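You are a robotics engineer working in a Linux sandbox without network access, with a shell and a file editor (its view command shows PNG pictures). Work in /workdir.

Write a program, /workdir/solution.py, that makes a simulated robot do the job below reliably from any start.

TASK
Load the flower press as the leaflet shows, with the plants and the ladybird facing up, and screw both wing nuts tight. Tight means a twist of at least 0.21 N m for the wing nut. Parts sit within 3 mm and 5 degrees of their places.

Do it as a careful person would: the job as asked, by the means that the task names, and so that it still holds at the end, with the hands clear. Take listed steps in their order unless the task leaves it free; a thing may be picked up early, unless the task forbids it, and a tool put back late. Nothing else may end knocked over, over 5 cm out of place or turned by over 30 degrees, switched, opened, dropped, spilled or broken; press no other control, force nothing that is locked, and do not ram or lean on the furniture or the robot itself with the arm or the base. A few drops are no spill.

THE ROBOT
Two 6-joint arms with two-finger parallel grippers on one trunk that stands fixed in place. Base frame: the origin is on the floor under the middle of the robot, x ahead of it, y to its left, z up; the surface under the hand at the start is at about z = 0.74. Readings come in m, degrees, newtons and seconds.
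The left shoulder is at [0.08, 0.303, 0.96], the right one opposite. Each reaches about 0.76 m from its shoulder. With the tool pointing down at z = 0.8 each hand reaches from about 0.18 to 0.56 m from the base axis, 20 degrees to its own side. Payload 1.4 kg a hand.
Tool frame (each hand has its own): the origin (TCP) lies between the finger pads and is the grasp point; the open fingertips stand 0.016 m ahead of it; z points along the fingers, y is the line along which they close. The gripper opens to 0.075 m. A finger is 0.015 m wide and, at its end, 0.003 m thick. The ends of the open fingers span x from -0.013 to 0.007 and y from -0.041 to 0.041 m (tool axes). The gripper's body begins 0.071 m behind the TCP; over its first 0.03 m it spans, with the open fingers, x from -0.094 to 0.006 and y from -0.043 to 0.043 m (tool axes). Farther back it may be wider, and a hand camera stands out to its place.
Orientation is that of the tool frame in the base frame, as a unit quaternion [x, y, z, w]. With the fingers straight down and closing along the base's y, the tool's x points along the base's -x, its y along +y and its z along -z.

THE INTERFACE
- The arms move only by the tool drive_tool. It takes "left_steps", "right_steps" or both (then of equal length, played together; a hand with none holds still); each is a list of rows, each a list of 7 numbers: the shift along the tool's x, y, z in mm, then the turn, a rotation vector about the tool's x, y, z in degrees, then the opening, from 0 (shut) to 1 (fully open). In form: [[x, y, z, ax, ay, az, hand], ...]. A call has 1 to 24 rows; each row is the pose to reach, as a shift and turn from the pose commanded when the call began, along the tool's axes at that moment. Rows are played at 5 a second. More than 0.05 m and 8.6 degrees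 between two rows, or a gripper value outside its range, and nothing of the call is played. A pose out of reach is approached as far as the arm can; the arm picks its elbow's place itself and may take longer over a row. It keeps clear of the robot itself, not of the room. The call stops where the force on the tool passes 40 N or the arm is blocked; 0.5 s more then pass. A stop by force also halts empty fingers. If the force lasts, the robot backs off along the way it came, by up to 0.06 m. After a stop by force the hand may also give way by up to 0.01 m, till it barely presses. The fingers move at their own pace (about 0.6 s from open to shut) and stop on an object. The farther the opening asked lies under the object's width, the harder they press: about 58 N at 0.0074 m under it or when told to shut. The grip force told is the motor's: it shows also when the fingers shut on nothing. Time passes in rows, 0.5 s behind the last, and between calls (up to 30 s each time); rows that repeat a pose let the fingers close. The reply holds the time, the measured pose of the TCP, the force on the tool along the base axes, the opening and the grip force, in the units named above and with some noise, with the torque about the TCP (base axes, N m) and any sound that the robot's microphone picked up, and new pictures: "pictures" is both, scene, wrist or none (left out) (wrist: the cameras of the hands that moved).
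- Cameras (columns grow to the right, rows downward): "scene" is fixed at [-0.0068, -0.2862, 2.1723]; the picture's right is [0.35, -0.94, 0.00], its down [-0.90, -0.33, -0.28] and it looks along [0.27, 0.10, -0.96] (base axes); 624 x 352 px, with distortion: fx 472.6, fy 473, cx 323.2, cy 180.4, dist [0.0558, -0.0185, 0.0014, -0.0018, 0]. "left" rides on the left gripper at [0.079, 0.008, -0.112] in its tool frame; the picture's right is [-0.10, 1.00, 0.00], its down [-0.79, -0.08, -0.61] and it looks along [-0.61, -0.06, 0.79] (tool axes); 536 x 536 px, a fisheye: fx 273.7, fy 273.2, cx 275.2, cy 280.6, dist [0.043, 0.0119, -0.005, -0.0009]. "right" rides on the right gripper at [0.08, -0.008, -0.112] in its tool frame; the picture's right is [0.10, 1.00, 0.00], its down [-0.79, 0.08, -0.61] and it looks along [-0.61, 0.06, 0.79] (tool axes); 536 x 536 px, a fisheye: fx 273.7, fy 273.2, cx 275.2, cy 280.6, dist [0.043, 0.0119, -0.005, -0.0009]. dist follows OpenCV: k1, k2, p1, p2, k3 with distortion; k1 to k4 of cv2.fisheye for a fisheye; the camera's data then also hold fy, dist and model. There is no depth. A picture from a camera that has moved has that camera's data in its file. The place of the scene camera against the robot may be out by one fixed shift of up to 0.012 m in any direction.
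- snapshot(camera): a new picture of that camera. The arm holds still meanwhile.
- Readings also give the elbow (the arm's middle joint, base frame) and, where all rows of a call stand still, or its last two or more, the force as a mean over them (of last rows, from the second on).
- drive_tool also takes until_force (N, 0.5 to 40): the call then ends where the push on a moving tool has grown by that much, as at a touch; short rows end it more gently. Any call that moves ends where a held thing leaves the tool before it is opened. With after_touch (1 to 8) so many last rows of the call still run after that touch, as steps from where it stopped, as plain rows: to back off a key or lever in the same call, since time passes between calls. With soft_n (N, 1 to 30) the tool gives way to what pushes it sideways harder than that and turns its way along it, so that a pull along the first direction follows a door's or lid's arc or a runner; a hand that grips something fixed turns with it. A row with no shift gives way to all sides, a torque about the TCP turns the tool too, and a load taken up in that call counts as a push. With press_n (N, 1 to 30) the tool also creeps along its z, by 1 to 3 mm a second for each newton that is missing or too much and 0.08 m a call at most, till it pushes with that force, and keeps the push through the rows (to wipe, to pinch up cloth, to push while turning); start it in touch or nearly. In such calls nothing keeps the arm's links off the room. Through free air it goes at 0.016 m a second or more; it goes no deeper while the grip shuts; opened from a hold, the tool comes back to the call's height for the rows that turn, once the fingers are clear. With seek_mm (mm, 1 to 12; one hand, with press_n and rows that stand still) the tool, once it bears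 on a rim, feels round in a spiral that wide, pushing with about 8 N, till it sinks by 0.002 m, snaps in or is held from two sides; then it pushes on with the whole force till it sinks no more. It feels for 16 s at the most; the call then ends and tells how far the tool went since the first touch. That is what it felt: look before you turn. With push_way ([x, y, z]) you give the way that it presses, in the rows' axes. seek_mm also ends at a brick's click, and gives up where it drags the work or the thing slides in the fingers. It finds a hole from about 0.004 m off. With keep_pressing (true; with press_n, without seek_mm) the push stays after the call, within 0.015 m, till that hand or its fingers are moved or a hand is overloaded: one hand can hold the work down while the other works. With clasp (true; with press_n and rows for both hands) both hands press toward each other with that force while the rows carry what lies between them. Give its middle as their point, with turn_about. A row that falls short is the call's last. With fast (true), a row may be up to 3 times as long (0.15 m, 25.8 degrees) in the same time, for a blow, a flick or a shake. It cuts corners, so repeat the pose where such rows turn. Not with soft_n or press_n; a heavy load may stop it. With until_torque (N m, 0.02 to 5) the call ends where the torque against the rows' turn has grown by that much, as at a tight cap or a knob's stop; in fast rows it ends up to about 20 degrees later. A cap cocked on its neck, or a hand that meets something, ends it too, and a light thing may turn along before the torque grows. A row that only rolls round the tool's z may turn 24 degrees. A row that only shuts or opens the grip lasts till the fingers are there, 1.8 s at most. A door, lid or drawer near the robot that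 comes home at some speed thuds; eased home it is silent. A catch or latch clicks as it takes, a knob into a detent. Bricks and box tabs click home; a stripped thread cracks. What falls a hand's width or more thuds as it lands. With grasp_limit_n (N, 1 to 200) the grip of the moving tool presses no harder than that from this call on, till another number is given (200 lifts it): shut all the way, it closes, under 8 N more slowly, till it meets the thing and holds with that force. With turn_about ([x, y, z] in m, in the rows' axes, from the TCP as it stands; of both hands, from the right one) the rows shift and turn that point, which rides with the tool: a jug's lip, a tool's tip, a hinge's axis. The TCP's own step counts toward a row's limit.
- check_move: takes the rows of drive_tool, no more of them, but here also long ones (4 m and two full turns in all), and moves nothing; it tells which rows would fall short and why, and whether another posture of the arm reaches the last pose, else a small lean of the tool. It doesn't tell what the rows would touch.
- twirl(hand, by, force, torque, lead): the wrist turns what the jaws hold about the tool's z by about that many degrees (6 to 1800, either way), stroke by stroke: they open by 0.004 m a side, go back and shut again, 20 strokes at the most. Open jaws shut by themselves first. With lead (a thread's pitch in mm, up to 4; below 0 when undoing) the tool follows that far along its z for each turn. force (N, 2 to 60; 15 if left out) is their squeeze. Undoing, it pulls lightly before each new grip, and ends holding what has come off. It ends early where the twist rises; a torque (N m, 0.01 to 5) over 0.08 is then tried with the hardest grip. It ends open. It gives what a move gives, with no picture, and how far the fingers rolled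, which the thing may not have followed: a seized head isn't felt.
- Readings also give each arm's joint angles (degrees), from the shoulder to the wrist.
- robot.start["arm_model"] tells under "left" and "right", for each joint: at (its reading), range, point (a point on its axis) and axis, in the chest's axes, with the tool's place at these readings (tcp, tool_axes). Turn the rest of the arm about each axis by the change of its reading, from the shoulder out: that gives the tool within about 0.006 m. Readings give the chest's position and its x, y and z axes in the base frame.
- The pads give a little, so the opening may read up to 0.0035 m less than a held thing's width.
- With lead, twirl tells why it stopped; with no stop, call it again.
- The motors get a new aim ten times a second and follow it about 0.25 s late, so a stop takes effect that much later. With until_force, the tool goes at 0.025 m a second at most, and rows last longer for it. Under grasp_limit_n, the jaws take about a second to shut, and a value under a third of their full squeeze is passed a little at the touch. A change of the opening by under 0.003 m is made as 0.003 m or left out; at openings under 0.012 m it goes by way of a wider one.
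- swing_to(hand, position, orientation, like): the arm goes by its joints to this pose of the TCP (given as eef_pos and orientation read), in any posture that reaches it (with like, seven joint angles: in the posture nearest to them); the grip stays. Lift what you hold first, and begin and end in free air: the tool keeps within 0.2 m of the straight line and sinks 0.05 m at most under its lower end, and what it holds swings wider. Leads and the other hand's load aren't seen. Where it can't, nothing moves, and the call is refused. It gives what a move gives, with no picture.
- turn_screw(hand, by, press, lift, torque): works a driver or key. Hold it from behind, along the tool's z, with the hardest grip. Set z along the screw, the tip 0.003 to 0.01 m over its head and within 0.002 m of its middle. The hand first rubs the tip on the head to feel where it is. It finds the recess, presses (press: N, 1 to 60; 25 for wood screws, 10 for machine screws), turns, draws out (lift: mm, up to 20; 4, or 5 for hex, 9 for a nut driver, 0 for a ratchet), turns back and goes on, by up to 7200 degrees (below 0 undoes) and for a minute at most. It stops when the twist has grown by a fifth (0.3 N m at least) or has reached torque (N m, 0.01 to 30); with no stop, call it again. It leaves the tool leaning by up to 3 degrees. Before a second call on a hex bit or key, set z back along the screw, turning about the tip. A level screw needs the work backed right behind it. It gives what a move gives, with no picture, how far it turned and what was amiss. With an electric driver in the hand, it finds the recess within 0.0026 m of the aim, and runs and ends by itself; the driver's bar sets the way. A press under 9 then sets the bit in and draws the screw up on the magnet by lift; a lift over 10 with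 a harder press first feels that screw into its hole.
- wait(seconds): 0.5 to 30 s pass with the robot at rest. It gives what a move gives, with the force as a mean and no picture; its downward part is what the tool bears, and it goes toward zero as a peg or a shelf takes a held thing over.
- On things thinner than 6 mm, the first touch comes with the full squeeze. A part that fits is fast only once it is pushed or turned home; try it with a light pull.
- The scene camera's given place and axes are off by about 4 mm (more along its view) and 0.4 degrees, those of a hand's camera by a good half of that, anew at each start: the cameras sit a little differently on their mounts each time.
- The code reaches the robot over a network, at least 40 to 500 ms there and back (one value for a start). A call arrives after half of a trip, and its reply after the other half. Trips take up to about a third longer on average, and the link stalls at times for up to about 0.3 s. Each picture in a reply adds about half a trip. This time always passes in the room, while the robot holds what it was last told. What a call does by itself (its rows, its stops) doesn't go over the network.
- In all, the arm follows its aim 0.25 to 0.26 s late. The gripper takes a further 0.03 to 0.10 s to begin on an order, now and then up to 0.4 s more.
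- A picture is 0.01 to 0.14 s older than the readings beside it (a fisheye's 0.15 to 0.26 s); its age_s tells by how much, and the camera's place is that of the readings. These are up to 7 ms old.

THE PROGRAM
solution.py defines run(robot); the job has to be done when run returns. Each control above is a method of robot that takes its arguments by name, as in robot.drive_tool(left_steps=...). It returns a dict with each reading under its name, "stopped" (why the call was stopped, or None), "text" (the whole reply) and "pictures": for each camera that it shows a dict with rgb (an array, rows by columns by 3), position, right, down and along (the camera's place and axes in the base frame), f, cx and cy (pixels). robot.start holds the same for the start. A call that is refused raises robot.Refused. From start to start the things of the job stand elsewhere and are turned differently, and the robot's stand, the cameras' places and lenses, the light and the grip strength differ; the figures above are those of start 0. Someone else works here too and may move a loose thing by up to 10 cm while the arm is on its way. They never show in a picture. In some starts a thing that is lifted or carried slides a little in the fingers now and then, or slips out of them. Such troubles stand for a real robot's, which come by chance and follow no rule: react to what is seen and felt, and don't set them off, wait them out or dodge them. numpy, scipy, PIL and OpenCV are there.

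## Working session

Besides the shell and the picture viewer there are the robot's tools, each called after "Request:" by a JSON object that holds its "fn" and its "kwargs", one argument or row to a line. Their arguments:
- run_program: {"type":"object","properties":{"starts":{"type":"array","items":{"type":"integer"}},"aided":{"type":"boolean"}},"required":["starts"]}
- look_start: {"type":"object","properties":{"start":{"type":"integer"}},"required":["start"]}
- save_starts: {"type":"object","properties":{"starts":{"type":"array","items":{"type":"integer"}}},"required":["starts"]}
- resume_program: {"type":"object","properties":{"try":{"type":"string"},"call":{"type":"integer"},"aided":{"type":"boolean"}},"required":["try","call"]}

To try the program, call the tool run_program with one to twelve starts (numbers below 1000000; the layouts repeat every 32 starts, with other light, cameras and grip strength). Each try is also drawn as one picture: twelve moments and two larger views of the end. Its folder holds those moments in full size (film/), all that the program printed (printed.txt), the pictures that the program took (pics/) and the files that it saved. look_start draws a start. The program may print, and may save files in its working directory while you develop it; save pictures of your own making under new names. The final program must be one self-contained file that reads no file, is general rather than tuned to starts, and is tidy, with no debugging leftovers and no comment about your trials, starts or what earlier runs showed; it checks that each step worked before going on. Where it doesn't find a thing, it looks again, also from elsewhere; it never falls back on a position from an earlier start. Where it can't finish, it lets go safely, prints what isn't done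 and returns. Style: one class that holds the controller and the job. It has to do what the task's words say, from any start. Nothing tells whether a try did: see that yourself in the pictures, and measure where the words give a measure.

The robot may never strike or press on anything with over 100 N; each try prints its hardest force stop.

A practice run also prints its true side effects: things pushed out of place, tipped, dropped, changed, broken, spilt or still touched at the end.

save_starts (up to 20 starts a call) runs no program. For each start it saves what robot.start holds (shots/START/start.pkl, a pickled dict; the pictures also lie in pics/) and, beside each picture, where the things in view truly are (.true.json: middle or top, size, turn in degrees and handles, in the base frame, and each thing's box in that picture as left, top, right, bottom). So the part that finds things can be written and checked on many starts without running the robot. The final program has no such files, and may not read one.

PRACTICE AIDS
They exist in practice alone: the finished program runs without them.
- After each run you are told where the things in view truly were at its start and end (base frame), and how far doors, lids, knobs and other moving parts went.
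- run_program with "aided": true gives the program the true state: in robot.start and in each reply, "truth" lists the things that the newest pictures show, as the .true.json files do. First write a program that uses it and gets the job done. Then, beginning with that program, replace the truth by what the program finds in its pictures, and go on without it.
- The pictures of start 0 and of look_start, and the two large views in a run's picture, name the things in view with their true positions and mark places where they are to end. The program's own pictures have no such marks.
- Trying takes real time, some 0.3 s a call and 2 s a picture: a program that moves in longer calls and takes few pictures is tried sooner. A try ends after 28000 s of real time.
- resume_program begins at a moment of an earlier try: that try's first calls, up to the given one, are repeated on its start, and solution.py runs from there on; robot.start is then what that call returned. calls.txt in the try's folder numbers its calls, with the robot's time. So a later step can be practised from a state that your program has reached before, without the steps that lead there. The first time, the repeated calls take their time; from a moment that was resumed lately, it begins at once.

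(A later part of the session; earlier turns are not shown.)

```bash
cd /workdir; cat src/e_sheets.py
```

```text
    # ------------------------------------------------------------ keeping clear

    def press_boxes(self):
        T = self.slab_pose(self.base)
        boxes = [(T, LENGTH / 2, WIDTH / 2, TABLE + self.stack_height())]
        for side in (-1, 1):
            radius, top = (WING_SPAN / 2, BOLT_TOP + 0.012) if side in self.fitted else (0.005, BOLT_TOP)
            boxes.append((T @ shift(side * HOLE_X), radius, radius, TABLE + top))
        return boxes

    def obstacles(self, spare=None, racks=True):
        """Boxes round all that stands on the table, but for one thing."""
        boxes = [] if spare is self.base else self.press_boxes()
        for slab in self.slabs:
            if slab is not spare and slab is not self.base:
                boxes.append((self.slab_pose(slab), LENGTH / 2, WIDTH / 2, slab.height + THICKNESS[slab.kind]))
        for T in self.rests * racks:
            boxes += [(T @ shift(x), 0.005, 0.045, TABLE + REST_HEIGHT) for x in (-0.048, 0.048)]
            boxes.append((T, 0.048, 0.045, TABLE + 0.004))
        for nut in self.nuts:
            if nut is not spare and not nut.misses:
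                middle = transform(nut.pose, NUT_MIDDLE)
                boxes.append((pose(rot("z", heading(nut.pose)), (*middle[:2], 0)), WING_SPAN / 2, 0.01, middle[2] + 0.009))
        return boxes

    def clearance(self, T, opening, boxes):
        """How much room the hand has left, after an allowance that grows away from the fingertips."""
        local = hand_points(opening)
        points = transform(T, local)
        room = points[:, 2] - TABLE
        room = np.minimum(room, self.leaflet_foot + 0.65 * room - points[:, 0])
        for box in boxes:
            if np.linalg.norm(box[0][:2, 3] - T[:2, 3]) < 0.28:
                room = np.minimum(room, box_distance(box, points))
        return (room - 0.0005 - 0.06 * (FINGERTIP - local[:, 2])).min()

    def can_reach(self, T, opening, boxes):
        """Whether the hand can come down to T and work there."""
        return (self.margin(T) > 4 and self.margin(shift(z=0.02) @ T) > 1
                and self.clearance(shift(z=0.002) @ T, opening, boxes) > 0)

    def has_room(self, slab, T, room):
        """Whether a slab at T would lie on the table with so much room round it."""
        points = transform(T, slab_points(17, room) + [0, 0, 0.001])
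        return (self.on_table(points, -0.015 - room)
                and all(box_distance(box, points).min() > 0 for box in self.obstacles(slab)))

    def table_spots(self, boxes):
        """Points among the parts that have room round them and are easy to reach, the best first."""
        spots = np.array([(x, y, TABLE) for x in np.arange(0.24, 0.56, 0.02) for y in np.arange(-0.6, -0.03, 0.02)
                          if self.on_table((x, y), 0.015)])
        room = np.min([box_distance(box, spots) for box in boxes], axis=0)
        merit = np.minimum(room, 0.07) - 0.3 * abs(reach_of(spots.T) - 0.36)
        return [spots[k] for k in np.argsort(-merit) if room[k] > 0.03]

    def raised(self, T, height):
        """T lifted by height and, where the arm can't reach that, drawn toward the robot as well."""
        inward = ARM_FOOT - T[:3, 3]
        inward = inward * [1, 1, 0] / np.hypot(*inward[:2])
        for share in np.arange(0, 2, 0.125):
            lifted = shift(*(height * (share * inward + [0, 0, 1]))) @ T
            if self.margin(lifted) > 1:
                break
        return lifted

    def travel(self, T, height=0.085, **options):
        """Goes to T with the TCP at least so high over the table on the way."""
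        here = self.tool()
        stops = [self.raised(P, TABLE + height - P[2, 3]) for P in (here, T) if P[2, 3] < TABLE + height - 0.005]
        stops = [P for P in stops if self.margin(P) > 0]
        if self.adrift:
            if here[2, 3] < TABLE + height - 0.005 and stops:
                self.move(stops.pop(0), learn=False)
            self.resume_command()
        done = self.move(*stops, T, rest=4, **options)
        if np.linalg.norm(untwist(inverse(self.command) @ forward(self.joints)) / np.repeat([0.15, 0.05], 3)) > 1:
            self.command, self.adrift = forward(self.joints), True
        return done

    def let_go(self, opening, height=0.03):
        self.set_grip(opening)
        self.held = None
        self.move(self.raised(self.tool(), height), step=0.008, rest=4)

    # ------------------------------------------------------------ sheets

    @staticmethod
    def sheet_grips(depth, rolls):
        """Tool poses in a sheet's frame that pinch its long edges, the plainest first, each with a cost."""
        grips = []
        for flip, along, pitch, roll in itertools.product((0, 180), (0, -0.015, 0.015, -0.03, 0.03),
                                                          (0, -10, 10, -20, 20, -30), rolls):
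            R = rot("z", flip) @ rot("x", roll) @ rot("y", pitch) @ DOWN
            tips = np.concatenate([TIP_CORNERS + [0, y, 0] for y in (-WIDTH / 2, WIDTH / 2)]) @ R.T
            position = np.array([along, 0, -depth]) - [*tips[:, :2].mean(0), tips[:, 2].min()]
            grips.append((abs(along) / 0.015 + abs(pitch) / 10 + abs(roll) / 2, pose(R, position)))
        return sorted(grips, key=lambda grip: grip[0])

    def over_press(self, in_sheet, turned, height, aside=0.0):
        """The tool pose that holds a sheet level over the press."""
        return self.slab_pose(self.base) @ pose(rot("z", turned), (0, aside, height)) @ in_sheet

    def lies_on_press(self, T):
        return (abs(transform(inverse(self.slab_pose(self.base)), T[:3, 3])[:2]) < [LENGTH / 2, WIDTH / 2]).all()

    def plan_sheet(self, sheet, T):
        """The best grip on a sheet at T that also serves at the press, and which way round it goes on."""
        if abs(T[2, 1]) > 0.07:
            return None
        boxes, best, lowest = self.obstacles(sheet), None, np.inf
        under = T[2, 3] - TABLE - abs(T[2, 1]) * WIDTH / 2 - self.lies_on_press(T) * (self.stack_height() + 0.001)
        rolls = (0, -3, 3, -6, 6) if under > 0.01 else (0,)
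        for cost, grip in self.sheet_grips(min(0.007 if sheet.kind == "ladybird" else 0.009, under - 0.0002), rolls):
            if cost >= lowest:
                break
            pick = T @ grip
            margin = min(self.margin(pick), self.margin(shift(z=0.015) @ pick) + 2)
            if margin < 4 or self.clearance(shift(z=0.002) @ pick, SHEET_OPENING, boxes) < 0:
                continue
            for turned in (0, 180):
                placing = min(self.margin(self.over_press(grip, turned, z)) for z in (0.015, BOLT_TOP + 0.02))
                strain = cost + max(0, 12 - margin) / 4 + max(0, 15 - placing) / 3
                total = strain + 8 * (sheet.kind != "card" and turned != self.turned)
                if placing > 4 and total < lowest:
                    best, lowest = SimpleNamespace(grip=grip, turned=turned, strain=strain), total
        return best

    def choose_way_round(self):
        """Picks the way round in which all the printed sheets can best go on, so that they lie alike."""
        costs = {0: 0.0, 180: 0.0}
        for self.turned, sheet in itertools.product(costs, self.slabs):
            if sheet.kind in ("daisy", "fern", "ladybird"):
                T = self.slab_pose(sheet)
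                inward = (ARM_FOOT - T[:3, 3]) * [1, 1, 0]
                plan = self.plan_sheet(sheet, shift(*inward * max(0, 1 - 0.52 / np.linalg.norm(inward))) @ T)
                costs[self.turned] += 0 if plan is None else plan.strain + 8 * (plan.turned != self.turned)
        self.turned = min(costs, key=costs.get)

    def pick_sheet(self, sheet, grip):
        """Pinches a sheet by its long edges and lifts it; tells whether it is in the hand."""
        self.travel(self.raised(self.slab_pose(sheet) @ grip, 0.035), grip=SHEET_OPENING / FULL_OPENING)
        self.look()
        T = self.slab_pose(sheet)
        self.forget(sheet)
        grasp = T @ grip
        if not sheet.seen or self.margin(grasp) < 1:
            return False
        self.reach(self.raised(grasp, 0.016 + abs(T[2, 1]) * WIDTH), 0.003, 0.004, 3, step=0.008)
        if transform(grasp, TIP_CORNERS)[:, 2].min() < TABLE + 0.001 or transform(grip, TIP_CORNERS)[:, 2].min() > -0.002:
            self.lower_onto(grasp, 0.002, 0.002)
        else:
            self.reach(grasp, 0.002, 0.0015, 2, step=0.005)
        if not WIDTH * abs(grip[1, 1]) - 0.004 < self.set_grip(0, SHEET_SQUEEZE, 7) < WIDTH + 0.004:
            self.let_go(SHEET_OPENING, 0.04)
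            return False
        held = inverse(self.tool()) @ T
        sheet.in_camera, self.held = inverse(self.mount()) @ shift(y=inverse(grip)[1, 3] - held[1, 3]) @ held, sheet
        self.move(self.raised(self.tool(), 0.045 if self.lies_on_press(T) else 0.03), step=0.006, rest=0)
        return True

    def holds_sheet(self):
        return abs(self.reply["right_width"] - WIDTH) < 0.005

    def sight_press(self, sheet, turned, attempt):
        """Measures the press past the held sheet, from farther and farther off if it isn't where it was."""
        in_sheet = inverse(self.mount() @ sheet.in_camera)
        for aside, height in ((0.06, 0.018), (0.07, 0.06), (0.13, 0.11), (0.2, 0.16)):
            views = [self.raised(self.over_press(in_sheet, turned, BOLT_TOP + 0.018, side * aside), height - 0.018)
                     for side in ((-1) ** attempt, -(-1) ** attempt)]
            if not attempt:
                views.sort(key=lambda T: np.linalg.norm(T[:3, 3] - self.tool()[:3, 3]) - min(self.margin(T), 10))
            for T in views:
                if self.margin(T) < 1:
                    continue
                base = self.base
                self.travel(T)
                self.look(search=True)
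                if not self.holds_sheet():
                    return False
                if self.base.seen:
                    return self.base is base or self.sight_press(sheet, turned, attempt)
        return False

    def thread_sheet(self, sheet, turned):
        """Lowers the held sheet over both bolts; tells whether they came through its holes."""
        def target(height):
            return shift(*spiral(attempt)) @ self.over_press(inverse(self.mount() @ sheet.in_camera), turned, height)

        def offsets(tool, height):
            held = self.mount() @ sheet.in_camera
            return transform(tool @ held, HOLES) - transform(target(height) @ held, HOLES)

        def misfit(height):
            return lambda tool: np.r_[(offsets(tool, height) / [0.0009, 0.0009, 0.004]).ravel(),
                                      (tool @ self.mount() @ sheet.in_camera)[2, 1] / 0.05]

        for attempt in range(12):
            if not self.sight_press(sheet, turned, attempt) or self.margin(target(BOLT_TOP + 0.015)) < 1:
                return False
            self.move(target(BOLT_TOP + 0.014), target(BOLT_TOP + 0.005), step=0.006)
            self.look()
            if (not self.holds_sheet() or (attempt > 2 and not sheet.seen)
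                    or min(self.margin(target(height)) for height in (self.stack_height(), BOLT_TOP + 0.015)) < 1):
                return False
            above = target(BOLT_TOP + 0.015)
            if sheet.seen or attempt:
                self.settle(misfit(BOLT_TOP + 0.004))
                for depth in (-0.001, 0.002, 0.005, 0.008):
                    self.move(target(BOLT_TOP - depth), step=0.001, learn=False)
                    if depth < 0:
                        self.settle(misfit(BOLT_TOP - depth), 2)
                    if offsets(self.tool(), BOLT_TOP)[:, 2].max() < -0.004:
                        below = -transform(inverse(self.mount() @ sheet.in_camera), hand_points(WIDTH))[:, 2].min()
                        self.move(target(self.stack_height() + max(below, 0) + 0.0005), step=0.003, learn=False,
                                  picture=True)
                        self.take_view()
                        if offsets(self.tool(), BOLT_TOP)[:, 2].max() < -0.004 or not self.holds_sheet():
                            return True
                        break
            self.move(above, self.raised(above, max(0, -offsets(above, BOLT_TOP + 0.01)[:, 2].min())), step=0.004)
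            self.place_slab(self.base, self.slab_pose(self.base), 0.001, 1.0)
        return False

    def is_perched(self, kind):
        """Whether the newest picture shows a sheet resting on a bolt's tip; if so, it is tracked from now on."""
        sheet = SimpleNamespace(kind=kind, flat=False, seen=True, misses=0)
        drop = BOLT_TOP - self.stack_height() + THICKNESS[kind]
        for way in (0, -1, 1):
            aslant = pose(rot("y", way * np.degrees(drop / 2 / HOLE_X)), (0, 0, BOLT_TOP - 0.002 - abs(way) * drop / 3))
            self.place_slab(sheet, self.slab_pose(self.base) @ aslant, 0.004, 3.0)
            if (self.track(sheet) and sheet.fit.score > 0.88
                    and transform(self.slab_pose(sheet), HOLES)[:, 2].max() > TABLE + BOLT_TOP - 0.005):
                return True
        self.forget(sheet)
        return False

    def sits_on_press(self, kind):
        """Looks whether the press now has this sheet on top, flat and on both bolts."""
        self.stack.append(kind)
        self.place_slab(self.base, self.slab_pose(self.base), 0.003, 2.0)
        self.look()
        for turn in (0, 60, None):
            if self.base.seen and self.base.fit.score > 0.85 and self.base.fit.inner_score > 0.5:
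                return True
            if self.is_perched(kind):
                break
            if turn is not None:
                self.watch(*self.slab_pose(self.base)[:2, 3], 0.2, turn)
            elif self.base.seen:
                return True
        self.stack.pop()
        return False

    def load_sheet(self, kind):
        likely, failures = [], 0
        for _ in range(20):
            sheet = min(self.find_slabs(kind, *likely), key=lambda slab: slab.flat + self.slab_pose(slab)[1, 3])
            T = self.slab_pose(sheet)
            likely, plan = [T[:2, 3]], self.plan_sheet(sheet, T)
            if (plan is None or plan.strain > 7 or failures % 3 == 2) and self.free_sheet(sheet, plan is None, failures):
                failures += failures % 3 == 2 or plan is None
            elif plan is None:
                raise RuntimeError("the %s can't be got at" % NAMES[kind])
            elif not self.pick_sheet(sheet, plan.grip):
                failures += bool(sheet.seen)
            elif not self.thread_sheet(sheet, plan.turned) and self.holds_sheet():
                self.put_away()
                likely = [self.tool()[:2, 3]]
                self.find_press()
            else:
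                likely = [self.tool()[:2, 3]]
                self.let_go(0.063, 0.04)
                if np.linalg.norm(likely[0] - self.slab_pose(self.base)[:2, 3]) < 0.045 and self.sits_on_press(kind):
                    return
        raise RuntimeError("the %s couldn't be loaded" % NAMES[kind])

    def read_facing(self):
        """Finds which way the ladybird looks, so that the leaves round it can serve as marks."""
        scores = {-1: 0.0, 1: 0.0}
        for turn in (0, 40):
            self.find_press(turn)
            for self.facing in scores:
                fit = self.measure(self.base)
                scores[self.facing] += 0 if fit is None else fit.score
            self.facing = 0
        self.facing = max(scores, key=scores.get)

    # ------------------------------------------------------------ sheets that can't be pinched where they lie

    def slide_room(self, sheet, T, way):
        """How far a sheet at T can slide along a way without meeting anything or leaving its rack."""
        boxes, outline = self.obstacles(sheet), slab_points(17, 0.004) + [0, 0, 0.001]
        rails = [pose(a[:3, :3], (a + b)[:3, 3] / 2) for a in self.rests for b in self.rests
                 if np.linalg.norm(a[:2, 3] - b[:2, 3]) < 0.1]

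        def overlap(length):
            points = transform(shift(*length * way) @ T, outline)
            return sum((box_distance(box, points) < 0).sum() for box in boxes)

        def borne(length):
            ends = transform(T, [(-LENGTH / 2, 0, 0), (LENGTH / 2, 0, 0)]) + length * way
            if T[2, 3] < TABLE + REST_HEIGHT / 2:
                return self.on_table(ends.mean(0), 0)
            spans = [transform(inverse(rail), ends) for rail in rails]
            return any(span[:, 0].min() < -0.05 and span[:, 0].max() > 0.05 and abs(span[:, 1].mean()) < 0.026
                       for span in spans)

        length = 0.0
        while length < 0.2 and borne(length + 0.005) and overlap(length + 0.005) <= overlap(0):
            length += 0.005
        return length

    def plan_push(self, sheet, T, way, length, on_top):
        """Where the fingertips begin and end to push a sheet by its edge or drag it by its top, or None.

        Two fingers keep the sheet straight. Shut ones reach farther, and do for a short way.
        """
        edge = T[:3, 3] + way * (0.012 if on_top else -abs(way @ T[:3, :2]) @ [LENGTH / 2, WIDTH / 2])
        top = transform(self.slab_pose(sheet), transform(inverse(T), edge) + [0, 0, THICKNESS[sheet.kind]])[2]
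        aside = np.cross([0, 0, 1], way)
        behind = np.degrees(np.arctan2(-way[1], -way[0]))
        opening = 0.045 if abs(way @ T[:3, 1]) > 0.5 else 0.03
        options = [(opening, min(length, 0.07) if on_top else length, rot("z", behind + flip) @ rot("y", -lean))
                   for lean in range(0, 50, 5) for flip in (0, 180)]
        options += [(0.0, min(length, 0.06), rot("z", bearing(edge)) @ rot("y", -lean) @ rot("z", turn))
                    for lean in range(0, 65, 5) for turn in (0, 45, -45, 75, -75, 90, -90, 105, -105)]
        others, boxes = self.obstacles(sheet), self.obstacles()
        for opening, length, R in options:
            points = hand_points(opening, 25) @ (R @ DOWN).T
            height = max(top - 0.008 * (not on_top), TABLE + 0.0005) - points[:, 2].min()
            low = points[points[:, 2] < max(top - height, points[:, 2].min() + 0.001)]
            touch = edge - way * (low @ way).max() - aside * (low @ aside).mean()
            start, end = (pose(R @ DOWN, (*(touch + along * way)[:2], height)) for along in (-0.008, length))
            if (min(self.margin(start), self.margin(end), self.margin(shift(z=0.018) @ start) + 3) > 5
                    and self.clearance(shift(z=0.002) @ start, opening, boxes if sheet.flat else others) > 0
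                    and all(self.clearance(shift(*share * length * way + [0, 0, 0.002]) @ start, opening, others) > 0
                            for share in (0.3, 0.6, 1.05))):
                return SimpleNamespace(start=start, end=end, opening=opening, press=LIGHT_PRESS * on_top)
        return None

    def plan_slide(self, sheet, all_the_way, on_top=False):
        """The shortest slide that brings a sheet where it can be pinched well, or else the one that helps most."""
        T = self.slab_pose(sheet)
        on_rest = sheet.flat and sheet.height > TABLE + REST_HEIGHT / 2
        T = pose(rot("z", heading(T)), (*T[:2, 3], sheet.height if on_rest else TABLE))
        options = []
        for way, risk in ((T[:3, 1], 0), (-T[:3, 1], 0), (T[:3, 0], 10 * on_rest), (-T[:3, 0], 10 * on_rest)):
            room = self.slide_room(sheet, T, way)
            for length in np.unique(np.minimum(np.arange(0.025, 0.2, 0.015), room)) if room > 0.012 else ():
                plan = self.plan_sheet(sheet, shift(*way * (length - 0.008)) @ T)
                gain = abs(reach_of(T[:3, 3]) - 0.4) - abs(reach_of(T[:3, 3] + length * way) - 0.4)
                if plan is not None or (gain > 0.01 and not all_the_way):
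                    strain = 40 - 100 * gain if plan is None else plan.strain
                    options.append((strain + risk + 40 * length, way, length))
                if plan is not None and plan.strain < 2.5:
                    break
        for _, way, length in sorted(options, key=lambda option: option[0])[:8]:
            push = self.plan_push(sheet, T, way, length, on_top)
            if push is not None:
                return partial(self.slide_sheet, sheet, push)
        return None

    def slide_sheet(self, sheet, push):
        planned = self.slab_pose(sheet)
        self.travel(self.raised(push.start, 0.03), grip=push.opening / FULL_OPENING)
        self.look()
        moved = self.slab_pose(sheet)[:3, 3] - planned[:3, 3]
        start, end = shift(*moved[:2]) @ push.start, shift(*moved[:2]) @ push.end
        if sheet.seen is not False and np.linalg.norm(moved) < 0.01 and self.margin(start) > 1:
            self.reach(self.raised(start, 0.016), 0.003, 0.003, 3, step=0.008)
            self.reach(start, 0.003, 0.0015, 3, 0 if push.press else 3, step=0.005)
            self.move(end, step=0.005, learn=False, press=push.press)
            self.move(shift(*0.005 * (start - end)[:3, 3] / np.linalg.norm((start - end)[:3, 3])) @ end,
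                      self.raised(end, 0.03), step=0.006, rest=0)
        self.forget(sheet)
        self.watch(*(planned + end - start)[:2, 3], 0.22)

    def sheet_places(self, sheet):
        """Level poses on the racks and the table where a sheet has room and from which it can be loaded."""
        spots = [pose(rot("z", turn), spot) for spot in self.table_spots(self.obstacles(sheet))
                 for turn in (90, 0, 60, -60, 30, -30)]
        places = []
        for T in self.rests + spots:
            if (len(places) < 6 and all(np.linalg.norm(T[:2, 3] - other[:2, 3]) > 0.04 for other in places)
                    and self.has_room(sheet, T, 0.008)):
                plan = self.plan_sheet(sheet, T)
                places += [T] if plan is not None and plan.strain < 6 else []
        return places

    def laying_place(self, in_tool, places, boxes):
        """The tool pose that lays a sheet held like this in the first of some places that it can, or None."""
        roll = rot("x", -np.degrees(np.arctan(in_tool[1, 2] / in_tool[1, 1])))
        for goal, flip in itertools.product(places, (0, 180)):
            place = goal @ pose(rot("z", flip) @ roll, (0, 0, abs(roll[2, 1]) * WIDTH / 2)) @ inverse(in_tool)
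            place = shift(z=max(0, TABLE - transform(place, TIP_CORNERS)[:, 2].min())) @ place
            if self.margin(place) > 8 and self.can_reach(place, SHEET_OPENING, boxes):
                return place
        return None

    def lay_sheet(self, place):
        if self.travel(self.raised(place, 0.03), 0.11):
            self.lower_onto(place, 0.004)
        self.let_go(SHEET_OPENING)
        self.watch(*self.tool()[:2, 3], 0.22)

    def carry_sheet(self, sheet, grip, place):
        if self.pick_sheet(sheet, grip):
            self.lay_sheet(place)

    def plan_carry(self, sheet, boxes, skip=0):
        """Takes a sheet, however it lies and with any grip that is clear of some boxes, to a better place; or None."""
        T = self.slab_pose(sheet)
        places = [goal for goal in self.sheet_places(sheet)
                  if np.linalg.norm(goal[:2, 3] - T[:2, 3]) > 0.05 * (sheet.flat or skip > 0)]
        alongs = np.roll((0, 0.02, -0.02, 0.04, -0.04, 0.058, -0.058, 0.072, -0.072), -skip)
        for depth, along, lean, flip in itertools.product((0.008, 0.003, 0), alongs, (0, -15, 15, -30, 30, -42), (0, 180)):
            R = rot("z", heading(T) + flip) @ rot("y", lean) @ DOWN
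            point, tips = transform(T, [along, 0, 0]), TIP_CORNERS @ R.T
            low = max(point[2] - abs(T[2, 1]) * WIDTH / 2 - depth, TABLE + 0.0002)
            grasp = pose(R, (*(point - tips.mean(0))[:2], low - tips[:, 2].min()))
            if self.can_reach(grasp, SHEET_OPENING, boxes):
                place = self.laying_place(inverse(grasp) @ T, places, self.obstacles(sheet))
                if place is not None:
                    return partial(self.carry_sheet, sheet, inverse(T) @ grasp, place)
        return None

    def plan_clearing(self, sheet):
        """Sets aside another sheet without which this one could be got at; or None."""
        slabs, T = self.slabs, self.slab_pose(sheet)
        for other in slabs:
            there = self.slab_pose(other)
            if other is sheet or other is self.base or np.linalg.norm(there[:2, 3] - T[:2, 3]) > 0.13:
                continue
            self.forget(other)
            helps = self.plan_sheet(sheet, T) or self.plan_slide(sheet, True)
            self.slabs = slabs
            plan = helps and self.plan_sheet(other, there)
            if plan:
                places = [goal for goal in self.sheet_places(other) if goal[2, 3] < TABLE + REST_HEIGHT / 2]
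                place = self.laying_place(inverse(plan.grip), places, self.obstacles(other))
                if place is not None:
                    return partial(self.carry_sheet, other, plan.grip, place)
        return None

    def free_sheet(self, sheet, needed, failures):
        """Does one thing that makes a sheet easier to pinch, the gentlest that it can; tells whether it could."""
        ways = [partial(self.plan_slide, sheet, True), partial(self.plan_carry, sheet, self.obstacles(sheet), failures)]
        if sheet.flat == (failures % 4 == 3):
            ways.reverse()
        if needed:
            self.outline_parts()
            ways += [partial(self.plan_clearing, sheet), partial(self.plan_slide, sheet, False),
                     partial(self.plan_slide, sheet, False, True),
                     partial(self.plan_carry, sheet, self.press_boxes(), failures)]
        for way in ways:
            action = way()
            if action is not None:
                action()
                return True
        return False
```

```bash
cd /workdir; cat src/c_control.py
```

```text
# What the pictures calibrate: per joint an offset, a sag per N m, a play and a slowly changing rest;
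# the camera's mount; a shift of the whole arm and the most that the elbow yields to it;
# then x, y and heading of each slab that lies still.
OFFSET, SAG, PLAY, DRIFT, MOUNT = (slice(6 * k, 6 * k + 6) for k in range(5))
SHIFT, YIELD, FIRST_SLAB, SLAB_SLOTS = slice(30, 33), 33, 34, 10
DRIFT_SIGMA = 0.1
USUAL_TORQUES = gravity_torques(np.array([0.0, 45, 85, 50, 90, 0]))
# How far a joint lands from its aim when it is made to take a small step.
STEP_SCATTER = np.array([0.07, 0.3, 0.25, 0.18, 0.3, 0.2])


class FlowerPress:
    """The right arm's controller and the job that it does."""

    def __init__(self, robot):
        self.robot = robot
        self.reply = robot.start
        self.joints = read_joints(robot.start)
        self.command = forward(self.joints)
        self.grip = 1.0
        self.slack = np.zeros(6)
        # How far each joint stays behind its command, going down and going up.
        self.lag = np.array([[-0.35, -1.5, -0.8, -0.45, -0.7, -0.45], [0.35, 1.0, 0.7, 0.55, 0.7, 0.6]])
        picture = robot.start["pictures"]["right"]
        axes = Rotation.from_matrix(np.array([picture["right"], picture["down"], picture["along"]]).T)
        self.told_mount = inverse(self.command) @ pose(axes.as_matrix(), picture["position"])
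        sigma = np.r_[1, 2, 3, 3.5, 2, 3.5, 0, 0.15, 0.2, 0.5, 1, 0, 0.1, 0.04, 0.04, 0.06, 0.1, 0.1,
                      [DRIFT_SIGMA] * 6, [0.005] * 3, [0.0015] * 3, [0.005] * 3, 1.2, [0] * 3 * SLAB_SLOTS]
        # The offsets turn the hand but hardly move it in the middle of its range: the shift makes up for them.
        coupling = np.eye(len(sigma))
        middle = backward(pose(DOWN, (0.35, -0.3, 0.9)))
        coupling[SHIFT, OFFSET] = -jacobian(lambda q: forward(q)[:3, 3], middle, 1e-3)[1]
        self.covariance = coupling @ np.diag(sigma ** 2) @ coupling.T
        self.state = np.zeros(len(sigma))
        self.state[SHIFT], self.state[YIELD] = (0, 0, 0.004), 11.5
        self.state[SAG] = 0, 0.15, 0.1, 0.3, 0.3, 0
        self.state[PLAY] = -0.1, -0.03, -0.03, -0.03, -0.08, -0.04
        self.grey = np.array([-0.02, -0.02])
        self.view = None
        self.slabs = []
        self.base = None
        self.stack = []
        self.held = None
        self.nuts = []
        self.fitted = {}
        self.rests = []
        self.table_corners = ()
        self.leaflet_foot = np.inf
        self.turned = 0
        self.facing = 0
        self.adrift = False
        self.stroke_miss = np.zeros(3)
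        self.tight_press = TIGHT_PRESS
        self.twists = []

    # ------------------------------------------------------------ where the hand truly is

    def joint_error(self, q, state):
        return (state[OFFSET] + state[SAG] * (gravity_torques(q) - USUAL_TORQUES)
                + state[PLAY] * self.slack + state[DRIFT])

    @staticmethod
    def arm_shift(T, state, shifted=False):
        """The arm's shift at a pose that has it or not; it fades as the elbow straightens."""
        span, most = arm_span(T), np.radians(state[YIELD]) / 2
        length = np.linalg.norm(span)
        along = state[SHIFT] @ span / length
        half_bend = np.arccos(min(1, length * np.cos(most * shifted) / ARM_LENGTH)) + np.sign(along) * most * shifted
        return state[SHIFT] * np.clip(ARM_LENGTH * most * np.sin(half_bend) / max(abs(along), 1e-6), 0, 1)

    def tool(self, q=None, state=None):
        q = self.joints if q is None else q
        state = self.state if state is None else state
        T = forward(q + self.joint_error(q, state))
        return shift(*self.arm_shift(T, state)) @ T

    def mount(self, state=None):
        return self.told_mount @ twist((self.state if state is None else state)[MOUNT])

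    def camera(self, state=None):
        return self.tool(state=state) @ self.mount(state)

    def joints_for(self, T):
        """The readings at which the tool is truly at T, or None."""
        true = backward(shift(*-self.arm_shift(T, self.state, shifted=True)) @ T)
        if true is None or np.linalg.norm(arm_span(T)) > ARM_LENGTH - 0.001:
            return None
        return true - self.joint_error(true - self.joint_error(true, self.state), self.state)

    def margin(self, T, press=0.0):
        """How many degrees the joints have left at T; the robot's body counts as another end of their range."""
        q = self.joints_for(T)
        if joint_margin(q) < 0:
            return joint_margin(q)
        return min(joint_margin(q), 700 * body_gap(forward(q + (press and self.pressing(q, press)))))

    # ------------------------------------------------------------ moving

    def take_reply(self, reply):
        before = self.joints
        self.reply, self.joints = reply, read_joints(reply)
        moved = self.joints - before
        self.slack = np.clip(self.slack + np.where(abs(moved) > 0.06, moved, 0) / 0.15, -1, 1)
        kept = np.exp(-np.linalg.norm(moved) / 40 - 0.02)
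        self.state[DRIFT] *= kept
        self.covariance[DRIFT] *= kept
        self.covariance[:, DRIFT] *= kept
        self.covariance[DRIFT, DRIFT] += np.eye(6) * DRIFT_SIGMA ** 2 * (1 - kept ** 2)

    def play(self, commands, grip=None, picture=False, **options):
        """Plays commanded tool poses as rows; tells whether they all ran."""
        grips = np.broadcast_to(self.grip if grip is None else grip, len(commands))
        self.grip = float(grips[-1])
        for first in range(0, len(commands), 24):
            part = commands[first:first + 24]
            steps = [untwist(inverse(self.command) @ T) for T in part]
            rows = [[*map(float, 1000 * step[3:]), *map(float, np.degrees(step[:3])), float(opening)]
                    for step, opening in zip(steps, grips[first:])]
            wanted = picture and first + 24 >= len(commands)
            self.take_reply(self.robot.drive_tool(right_steps=rows, pictures="wrist" if wanted else "none", **options))
            self.command = part[-1]
            if self.reply["stopped"] or "right hand out of reach" in self.reply["text"]:
                self.command, self.adrift = forward(self.joints), True
                return False
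        return True

    def resume_command(self):
        """After a stop the commanded pose is known only roughly: names it anew, in free air."""
        T = self.command @ shift(z=-0.005)
        try:
            self.take_reply(self.robot.swing_to(hand="right", position=T[:3, 3].tolist(),
                                                orientation=Rotation.from_matrix(T[:3, :3]).as_quat().tolist()))
        except self.robot.Refused:
            return
        self.command, self.adrift = T, bool(self.reply["stopped"])

    def path(self, start, end, step):
        """Joint waypoints: a straight line over short ways, else a swing at evenly changing height, round the body."""
        a, b = forward(start)[:3, 3], forward(end)[:3, 3]
        distance = np.linalg.norm(b - a)
        count = int(np.ceil(max(distance / step, abs(end - start).max() / min(5.0, 400 * step), 1)))
        waypoints, room = [], min(0.02, body_gap(forward(start)), body_gap(forward(end)))
        for share in np.arange(1, count) / count:
            q = start + share * (end - start)
            T = forward(q)
            axes = slice(0, 3) if distance < 0.15 else slice(2, 3)
            T[axes, 3] = (a + share * (b - a))[axes]
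            while body_gap(T) < room - 0.002:
                T[0, 3] += 0.002
            straight = backward(T)
            waypoints.append(straight if joint_margin(straight) > 0 and abs(straight - q).max() < 30 else q)
        return waypoints + [end]

    def pressing(self, q, force):
        """How far the commands must lie beyond joint angles q for the fingertips to press down with a force."""
        slope = jacobian(lambda q: transform(forward(q), [-0.005, 0, FINGERTIP])[2:], q, 1e-3)[1][0]
        return -force * np.degrees(slope) / STIFFNESS

    def follow(self, waypoints, rest=3, learn=True, press=0.0, **options):
        """Drives through joint waypoints, each joint's command leading it by what friction and pressing take."""
        steps = np.diff([self.joints, *waypoints], axis=0)
        lean, commands, last = np.zeros(6), [], self.command
        for q, step, force in zip(waypoints, steps, np.broadcast_to(press, len(steps))):
            lean = np.clip(lean + step / 0.08, -1, 1)
            aim = q + self.lag.mean(0) + lean * (self.lag[1] - self.lag[0]) / 2 + (force and self.pressing(q, force))
            aim = np.clip(aim, JOINT_LOW - [0, 0, 4, 0, 0, 0], JOINT_HIGH)
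            gap = untwist(inverse(last) @ forward(aim))
            longest_turn = 20 if options.get("fast") else 8.5
            parts = int(max(np.linalg.norm(gap[3:]) / 0.045, np.degrees(np.linalg.norm(gap[:3])) / longest_turn)) + 1
            commands += [last @ twist(gap * k / parts) for k in range(1, parts + 1)]
            last = commands[-1]
        done = self.play(commands + [last] * rest, **options)
        if done and learn and rest >= 3 and not np.any(press):
            for j in np.flatnonzero((abs(lean) == 1) & (abs(steps[-3:].sum(0)) > 0.4)):
                way = int(lean[j] > 0)
                self.lag[way, j] += 0.25 * np.clip(aim[j] - self.joints[j] - self.lag[way, j], -0.8, 0.8)
        return done

    def move(self, *targets, step=0.025, **options):
        """Moves the tool through true poses, or as far toward each as it can, step metres a row."""
        waypoints = [self.joints]
        for T in targets:
            back = untwist(inverse(T) @ self.tool(waypoints[-1]))
            goals = (self.joints_for(T @ twist(share * back)) for share in np.arange(0, 1, 0.05))
            q = next((q for q in goals if joint_margin(q) >= 0), waypoints[-1])
            waypoints += self.path(waypoints[-1], q, step)
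        return self.follow(waypoints[1:], **options)

    def best_step(self, misfit):
        """The step of the fewest joints that removes a misfit of the tool's pose, and that misfit's size.

        Joints stick and then jump, so each one that moves brings an error of its own.
        """
        error, J = jacobian(lambda q: misfit(self.tool(q)), self.joints, 1e-3)
        best, cost = np.zeros(6), np.inf
        for chosen in itertools.product((False, True), repeat=6):
            A = J * chosen
            step = -np.linalg.solve(A.T @ A + 0.02 * np.eye(6), A.T @ error)
            expected = ((error + A @ step) ** 2).sum() + ((A * STEP_SCATTER) ** 2).sum() * 0.3 + 0.02 * step @ step
            if any(chosen) and expected < cost and joint_margin(self.joints + step) > 0:
                best, cost = step, expected
        return best, np.linalg.norm(error)

    def settle(self, misfit, tries=8):
        """Nudges the joints until misfit, a vector in units of its tolerances, is under 1."""
        urge = np.zeros(6)
        for _ in range(tries):
            step, size = self.best_step(misfit)
            if size < 1:
                return True
            before = self.joints
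            urge = np.where(urge * step > 0, urge, 0)
            self.follow([self.joints + step + urge], learn=False)
            stuck = (step != 0) & (abs(self.joints - before) < 0.3 * abs(step))
            urge = np.where(stuck, urge + 0.2 * np.sign(step), 0)
        return np.linalg.norm(misfit(self.tool())) < 1

    def reach(self, T, across=0.0015, height=0.002, turn=2.0, tries=6, **options):
        """Moves to a true pose and works off what the friction leaves."""
        def misfit(tool):
            error = untwist(inverse(T) @ tool)
            return np.r_[np.degrees(error[:3]) / turn, (tool[:3, 3] - T[:3, 3]) / [across, across, height]]

        self.move(T, **options)
        return self.settle(misfit, tries)

    def lower_onto(self, T, across=0.0015, beyond=0.0):
        """Lines up just over T and comes down to it, or a little beyond if the table lets the hand."""
        self.reach(shift(z=0.005) @ T, across, 0.002, 3, step=0.005)
        T = shift(z=-beyond) @ T
        for _ in range(3):
            before = self.tool()[2, 3]
            self.move(T, step=0.002, learn=False)
            if self.tool()[2, 3] < T[2, 3] + 0.0007:
                return
            if self.tool()[2, 3] > before - 0.0003:
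                break
        self.follow([self.joints], rest=1)

    def set_grip(self, opening, force=None, rows=4):
        options = {} if force is None else {"grasp_limit_n": force}
        self.play([self.command] * rows, grip=min(1.0, opening / FULL_OPENING), **options)
        return self.reply["right_width"]

    # ------------------------------------------------------------ finding slabs

    def slab_pose(self, slab, state=None):
        x, y, angle = (self.state if state is None else state)[slab.slot:slab.slot + 3]
        return pose(rot("z", angle) @ slab.lean, (x, y, slab.height))

    def place_slab(self, slab, T, sigma=0.01, turn=6.0):
        """Takes a slab to lie at about T, forgetting what was known of it."""
        if not any(other is slab for other in self.slabs):
            used = [other.slot for other in self.slabs]
            slab.slot = next(k for k in range(FIRST_SLAB, len(self.state), 3) if k not in used)
            self.slabs.append(slab)
        slab.height, slab.lean = T[2, 3], rot("z", -heading(T)) @ T[:3, :3]
        own = slice(slab.slot, slab.slot + 3)
        self.state[own] = T[0, 3], T[1, 3], heading(T)
        self.covariance[own] = 0
        self.covariance[:, own] = 0
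        self.covariance[own, own] = np.diag([sigma, sigma, turn]) ** 2

    def forget(self, slab):
        self.slabs = [other for other in self.slabs if other is not slab]

    def expect(self, slab):
        """A slab's expected pose in the camera's frame and that pose's derivative by the state."""
        T = inverse(self.camera()) @ self.slab_pose(slab)
        columns = [*range(FIRST_SLAB), *range(slab.slot, slab.slot + 3)]
        _, J = jacobian(lambda state: untwist(inverse(self.camera(state) @ T) @ self.slab_pose(slab, state)),
                        self.state, 1e-5, columns)
        return T, J

    def compare(self, slab, fit):
        """How unlikely a fitted pose is for a slab, with the Kalman gain and what it applies to."""
        expected, J = self.expect(slab)
        floor = pose_doubt([0.4, 0.4, 0.05], [1.5e-4, 1.5e-4, 3e-4])
        weight = np.linalg.solve(2 * np.eye(6) + fit.information @ floor, fit.information)
        weight = np.linalg.solve(np.eye(6) + weight @ J @ self.covariance @ J.T, weight)
        error = untwist(inverse(expected) @ fit.pose)
        return error @ weight @ error, self.covariance @ J.T @ weight, error, J

    def absorb(self, slab, fit):
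        """Learns from a fit; an unlikely one may mean that the slab was moved. A sheet aslant only takes the pose."""
        if not slab.flat:
            self.place_slab(slab, self.view.camera @ fit.pose, 0.003, 2.0)
            return True
        fit.surprise, gain, error, J = self.compare(slab, fit)
        if fit.surprise > 20 and fit.score > 0.85:
            self.place_slab(slab, self.slab_pose(slab), 0.006, 4.0)
            fit.surprise, gain, error, J = self.compare(slab, fit)
        if fit.surprise > 40:
            return False
        self.state += gain @ error
        self.covariance -= gain @ J @ self.covariance
        self.covariance = (self.covariance + self.covariance.T) / 2
        self.view.camera = self.camera()
        return True

    def fit_slab(self, kind, T, doubt, reaches, below=0.0, facing=0):
        """Fits a slab near the pose T in the camera's frame; None where too little of it shows."""
        view, top = self.view, THICKNESS[kind]
        face = face_colour(view, T, top)
        if face is None:
            return None
        colour = face[0] if np.linalg.norm(face[0] - COLOUR[kind]) < COLOUR_SPREAD else np.array(COLOUR[kind])

        def model(eye, fine):
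            edges = slab_outline(eye, -below, top, fine, view.focal[0])
            if fine and kind == "base":
                edges += bolt_outline(eye, -HOLE_X, top) + bolt_outline(eye, HOLE_X, top)
            elif fine and not below:
                edges += hole_outlines(top)
            elif facing and below:
                edges = [np.c_[edge[:, :9], np.maximum(edge[:, 9], 1)] for edge in edges]
            if facing and (fine or below):
                edges += leaf_outlines(top, facing)
            return edges

        likeness = colour_likeness(view, colour)
        fit = fit_edges(view, T, doubt, model, likeness, reaches)
        slide = slide_to_bolts(view, fit.pose @ shift(z=-below), below + top, likeness) if below and not facing else 0
        if abs(slide) > 0.0012:
            fit = fit_edges(view, fit.pose @ shift(slide), doubt, model, None, ())
        face = face_colour(view, fit.pose, top)
        if face is None or fit.seen.sum() < 36:
            return None
        inner = fit.seen & (abs(fit.edges[:, 0]) < LENGTH / 2 - 0.005) & (abs(fit.edges[:, 1]) < 0.01)
        fit.inner_score = fit.good[inner].sum() / max(inner.sum(), 14)
        fit.pattern = face[1]
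        fit.valid = fit.score > 0.7 and np.linalg.norm(face[0] - COLOUR[kind]) < COLOUR_SPREAD
        return fit

    def measure(self, slab, loosely=False):
        """Fits a slab in the newest picture, starting from where it is expected."""
        T, J = self.expect(slab)
        distance = np.linalg.norm(T[:3, 3])
        if distance > 0.45:
            return None
        doubt = J @ self.covariance @ J.T
        if loosely or not slab.flat:
            doubt += pose_doubt([4, 2, 1], [0.002, 0.002, 0.005])
        pixels = 3 * np.sqrt(doubt[3, 3] + doubt[4, 4] + doubt[2, 2] * 0.007) * self.view.focal[0] / distance
        reaches = [reach for reach in (12, 8, 5) if reach < 2 * pixels] + [3]
        doubt = 4 * doubt + pose_doubt(1.0, 0.001)
        if slab.kind == "base" and self.stack:
            return self.fit_stack(T, doubt, reaches)
        return self.fit_slab(slab.kind, T, doubt, reaches)

    def stack_height(self):
        return STACK_FOOT + sum(THICKNESS[kind] for kind in self.stack)

    def fit_stack(self, T, doubt, reaches):
        """Fits the loaded press: its top sheet first, then the bolts, on which that sheet has some play."""
        top = self.stack_height()
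        lift = shift(z=top - THICKNESS[self.stack[-1]])
        sheet = self.fit_slab(self.stack[-1], T @ lift, doubt, reaches, lift[2, 3], self.facing)
        if sheet is None:
            return None
        lever = np.eye(6)
        lever[3, 1], lever[4, 0] = lift[2, 3], -lift[2, 3]
        play = pose_doubt([0.01, 0.01, 0.4], [0.0006, 0.0006, 0.0001])
        information = lever.T @ np.linalg.solve(np.eye(6) + sheet.information @ play, sheet.information) @ lever

        def model(eye, fine):
            return bolt_outline(eye, -HOLE_X, top) + bolt_outline(eye, HOLE_X, top)

        fit = fit_edges(self.view, sheet.pose @ inverse(lift), np.linalg.inv(information + np.linalg.inv(doubt)),
                        model, None, ())
        fit.information = fit.information + information
        fit.inner_score = sheet.score if self.facing else fit.good.sum() / max(fit.seen.sum(), 14)
        fit.score, fit.pattern, fit.valid, fit.sheet = sheet.score, sheet.pattern, sheet.valid, sheet
        return fit

    def track(self, slab):
        """Whether the newest picture shows a slab where it is expected; None if that is out of view."""
        fit = slab.fit = self.measure(slab)
        if fit is not None and fit.valid and self.absorb(slab, fit):
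            slab.misses = 0
            return True
        slab.misses += fit is not None
        return None if fit is None else False

    def wanted(self, kind):
        """How many slabs of a kind should be lying about."""
        if kind == "base":
            return 1
        return LEAFLET[len(self.stack):].count(kind) - (self.held is not None and self.held.kind == kind)

    def discover(self):
        """Looks in the newest picture for the slabs that aren't known or weren't where they should be."""
        missing = [kind for kind in COLOUR
                   if sum(slab.kind == kind and not slab.misses for slab in self.slabs) < self.wanted(kind)]
        shown = {kind: self.stack[-1] if kind == "base" and self.stack else kind for kind in missing}
        sought = {(shown[kind], self.stack_height() if kind == "base" else STACK_FOOT) for kind in missing}
        sought |= {(kind, BOLT_TOP) for kind in missing if self.rests and LEAFLET[len(self.stack):][:1] == (kind,)}
        for target, height in [(None, STACK_FOOT)] * bool(missing) + sorted(sought):
            for T, colour in slab_candidates(self.view, COLOUR.get(target), height):
                kinds = [kind for kind in missing if np.linalg.norm(colour - COLOUR[shown[kind]]) < COLOUR_SPREAD
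                         and sum(slab.kind == kind and not slab.misses for slab in self.slabs) < self.wanted(kind)]
                taken = any(slab.seen and np.linalg.norm(self.slab_pose(slab)[:2, 3] - T[:2, 3]) < 0.015
                            for slab in self.slabs)
                known = "base" in kinds and self.base is not None
                backwards = self.swaps_ends(T) if known else T[1, 0] > 0
                if height == BOLT_TOP:
                    if target in kinds and self.lies_on_press(T):
                        self.identify(T, [target], shown, BOLT_TOP - 0.006)
                elif kinds and not taken:
                    self.identify(T @ pose(rot("z", 180 * backwards)), kinds, shown, REST_HEIGHT)

    def swaps_ends(self, T):
        """Whether a pose found for the press has its ends swapped: it was either shifted or dragged round a bolt."""
        before, after = (transform(U, HOLES)[:, :2] for U in (self.slab_pose(self.base), T))
        kept, swapped = (np.linalg.norm(holes - before, axis=1) for holes in (after, after[::-1]))
        if self.facing and min(*kept, *swapped) < 0.025:
            return swapped.min() < kept.min()
        return swapped @ swapped < kept @ kept

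    def identify(self, T, kinds, shown, sheet_height):
        """Tells by pattern and by holes or bolts which slab lies at T, and starts tracking it."""
        slab = SimpleNamespace(kind=None, flat=True, seen=True, misses=0)
        options = []
        for kind, turn in itertools.product(kinds, (0, -8, 8) if self.facing else (0,)):
            slab.kind = kind
            self.place_slab(slab, T @ pose(rot("z", turn), (0, 0, 0 if kind == "base" else sheet_height)), 0.004, 3.0)
            fit = self.measure(slab, loosely=kind != "base")
            if fit is None or not fit.valid or fit.score < 0.8 or fit.inner_score < 0.6:
                continue
            if shown[kind] in ("daisy", "fern") or (shown[kind] == "ladybird") == (fit.pattern > 0.05):
                merit = fit.score + fit.inner_score + 0.2 * (kind == "base" and bool(self.stack))
                options.append((merit, kind, fit))
        if not options:
            self.forget(slab)
            return
        _, slab.kind, slab.fit = max(options, key=lambda option: option[0])
        found = self.view.camera @ slab.fit.pose
        surprises = {}
        for height in (0,) if slab.kind == "base" else (REST_HEIGHT, 0):
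            self.place_slab(slab, pose(rot("z", heading(found)), (*found[:2, 3], TABLE + height)), 0.03)
            surprises[height] = self.compare(slab, slab.fit)[0] + 3 * (height == 0 and slab.kind != "base")
        height = min(surprises, key=surprises.get)
        self.place_slab(slab, pose(rot("z", heading(found)), (*found[:2, 3], TABLE + height)), 0.03)
        slab.flat = surprises[height] < 30
        others = [other for other in self.slabs if other is not slab and other.kind == slab.kind]
        twin = any(other.seen and np.linalg.norm(self.slab_pose(other)[:2, 3] - found[:2, 3]) < 0.015 for other in others)
        if twin or not slab.flat and (slab.kind == "base" or not -0.004 < found[2, 3] - TABLE < 0.05 or tilt(found) > 40):
            self.forget(slab)
            return
        self.absorb(slab, slab.fit)
        if len(others) >= self.wanted(slab.kind):
            self.forget(max(others, key=lambda other: other.misses))
        if slab.kind == "base":
            self.base = slab

    def look(self, search=False):
        """Takes a picture, once the arm is at rest, and measures all that it shows."""
        self.play([self.command] * 2, picture=True)
        self.study(search)

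    def study(self, search):
        self.take_view()
        for slab in sorted(self.slabs, key=lambda slab: np.linalg.norm(self.expect(slab)[0][:3, 3])):
            slab.seen = self.track(slab)
        for nut in self.fitted.values():
            if nut.seen:
                found = self.view.camera @ nut.fit.pose
                nut.pose = pose(rot("z", heading(found)), found[:3, 3])
        if search:
            self.discover()
            self.spot_nuts()

    def take_view(self):
        """Prepares the newest picture, and measures and hides what is in the hand or on the bolts."""
        self.view = view = make_view(self.reply["pictures"]["right"], self.mount(), self.reply["right_width"])
        view.camera = self.camera()
        view.grey = self.grey
        mark_brass(view)
        if self.held is not None:
            self.measure_held_nut() if self.held.kind == "nut" else self.measure_held_sheet()
        for nut in self.fitted.values():
            self.measure_fitted_nut(nut)
        view.grey = self.grey = table_grey(view, self.grey)

    def measure_held_sheet(self):
        """Measures how the sheet in the hand lies before the camera, and hides what it covers."""
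        sheet, fits = self.held, []
        slips = [pose(rot("y", pitch), (x, 0, z)) for x in (0, -0.008, 0.008, -0.016, 0.016)
                 for pitch, z in ((0, 0), (0, -0.005), (-7, 0), (7, 0))]
        doubt = pose_doubt([3, 5, 1.5], [0.005, 0.002, 0.005])
        for slip, reaches in itertools.product(slips, ((4,), (12, 8, 5, 3))):
            for facing in (-1, 1) if sheet.kind == "ladybird" else (0,):
                fit = self.fit_slab(sheet.kind, sheet.in_camera @ slip, doubt, reaches, facing=facing)
                fits += [fit] if fit is not None and fit.valid else []
            if any(min(fit.score, fit.inner_score + 0.1) > 0.85 for fit in fits):
                break
        sheet.fit = max(fits, key=lambda fit: fit.score + 0.3 * fit.inner_score, default=None)
        sheet.seen = sheet.fit is not None
        if sheet.seen:
            sheet.in_camera = sheet.fit.pose
        corners = [(x * LENGTH / 2, y * WIDTH / 2, z) for x in (-1, 1) for y in (-1, 1) for z in (0, THICKNESS[sheet.kind])]
        hide(self.view, transform(sheet.in_camera, corners), 3)
```

```bash
cd /workdir; python dev/cs.py "052s286:21,22,25,27,28,29" 3 0,0,1072,1072 0.55; cat dev/cs.py | head -30
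```

```text
# cs.py "RUN:i,j,k RUN:..." cols x0,y0,x1,y1 scale   (raw pixel coords; uses jpg overlay else pkl)
import sys,os,pickle,cv2,numpy as np
sys.path.insert(0,'/workdir/dev')
cols=int(sys.argv[2]);x0,y0,x1,y1=map(int,sys.argv[3].split(','));sc=float(sys.argv[4]);raw='raw' in sys.argv
ims=[]
for part in sys.argv[1].split():
    run,L=part.split(':');run=run.replace('s','_start')
    idx=[]
    for t in L.split(','):
        idx+=list(range(int(t.split('-')[0]),int(t.split('-')[-1])+1))
    for i in idx:
        f=f'/workdir/runs/{run}/d/{i}'
        if os.path.exists(f+'.pkl') and (raw or not os.path.exists(f+'.jpg')):
            rgb=pickle.load(open(f+'.pkl','rb'))['reply']['pictures']['right']['rgb']
            rgb=cv2.imdecode(rgb,1) if rgb.ndim<3 else rgb
            im=cv2.resize(np.ascontiguousarray(rgb[:,:,::-1]),None,fx=2,fy=2,interpolation=cv2.INTER_CUBIC)
        elif os.path.exists(f+'.jpg'): im=cv2.imread(f+'.jpg')
        else: continue
        im=cv2.resize(im[2*y0:2*y1,2*x0:2*x1],None,fx=sc/2,fy=sc/2,interpolation=cv2.INTER_AREA if sc<2 else cv2.INTER_CUBIC)
        cv2.putText(im,'%s:%d'%(run.split('start')[1],i),(3,14),0,.5,(0,255,255),1);ims.append(im)
while len(ims)%cols: ims.append(0*ims[0])
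cv2.imwrite('/workdir/view/a.jpg',np.vstack([np.hstack(ims[k:k+cols]) for k in range(0,len(ims),cols)]),[1,88])
```

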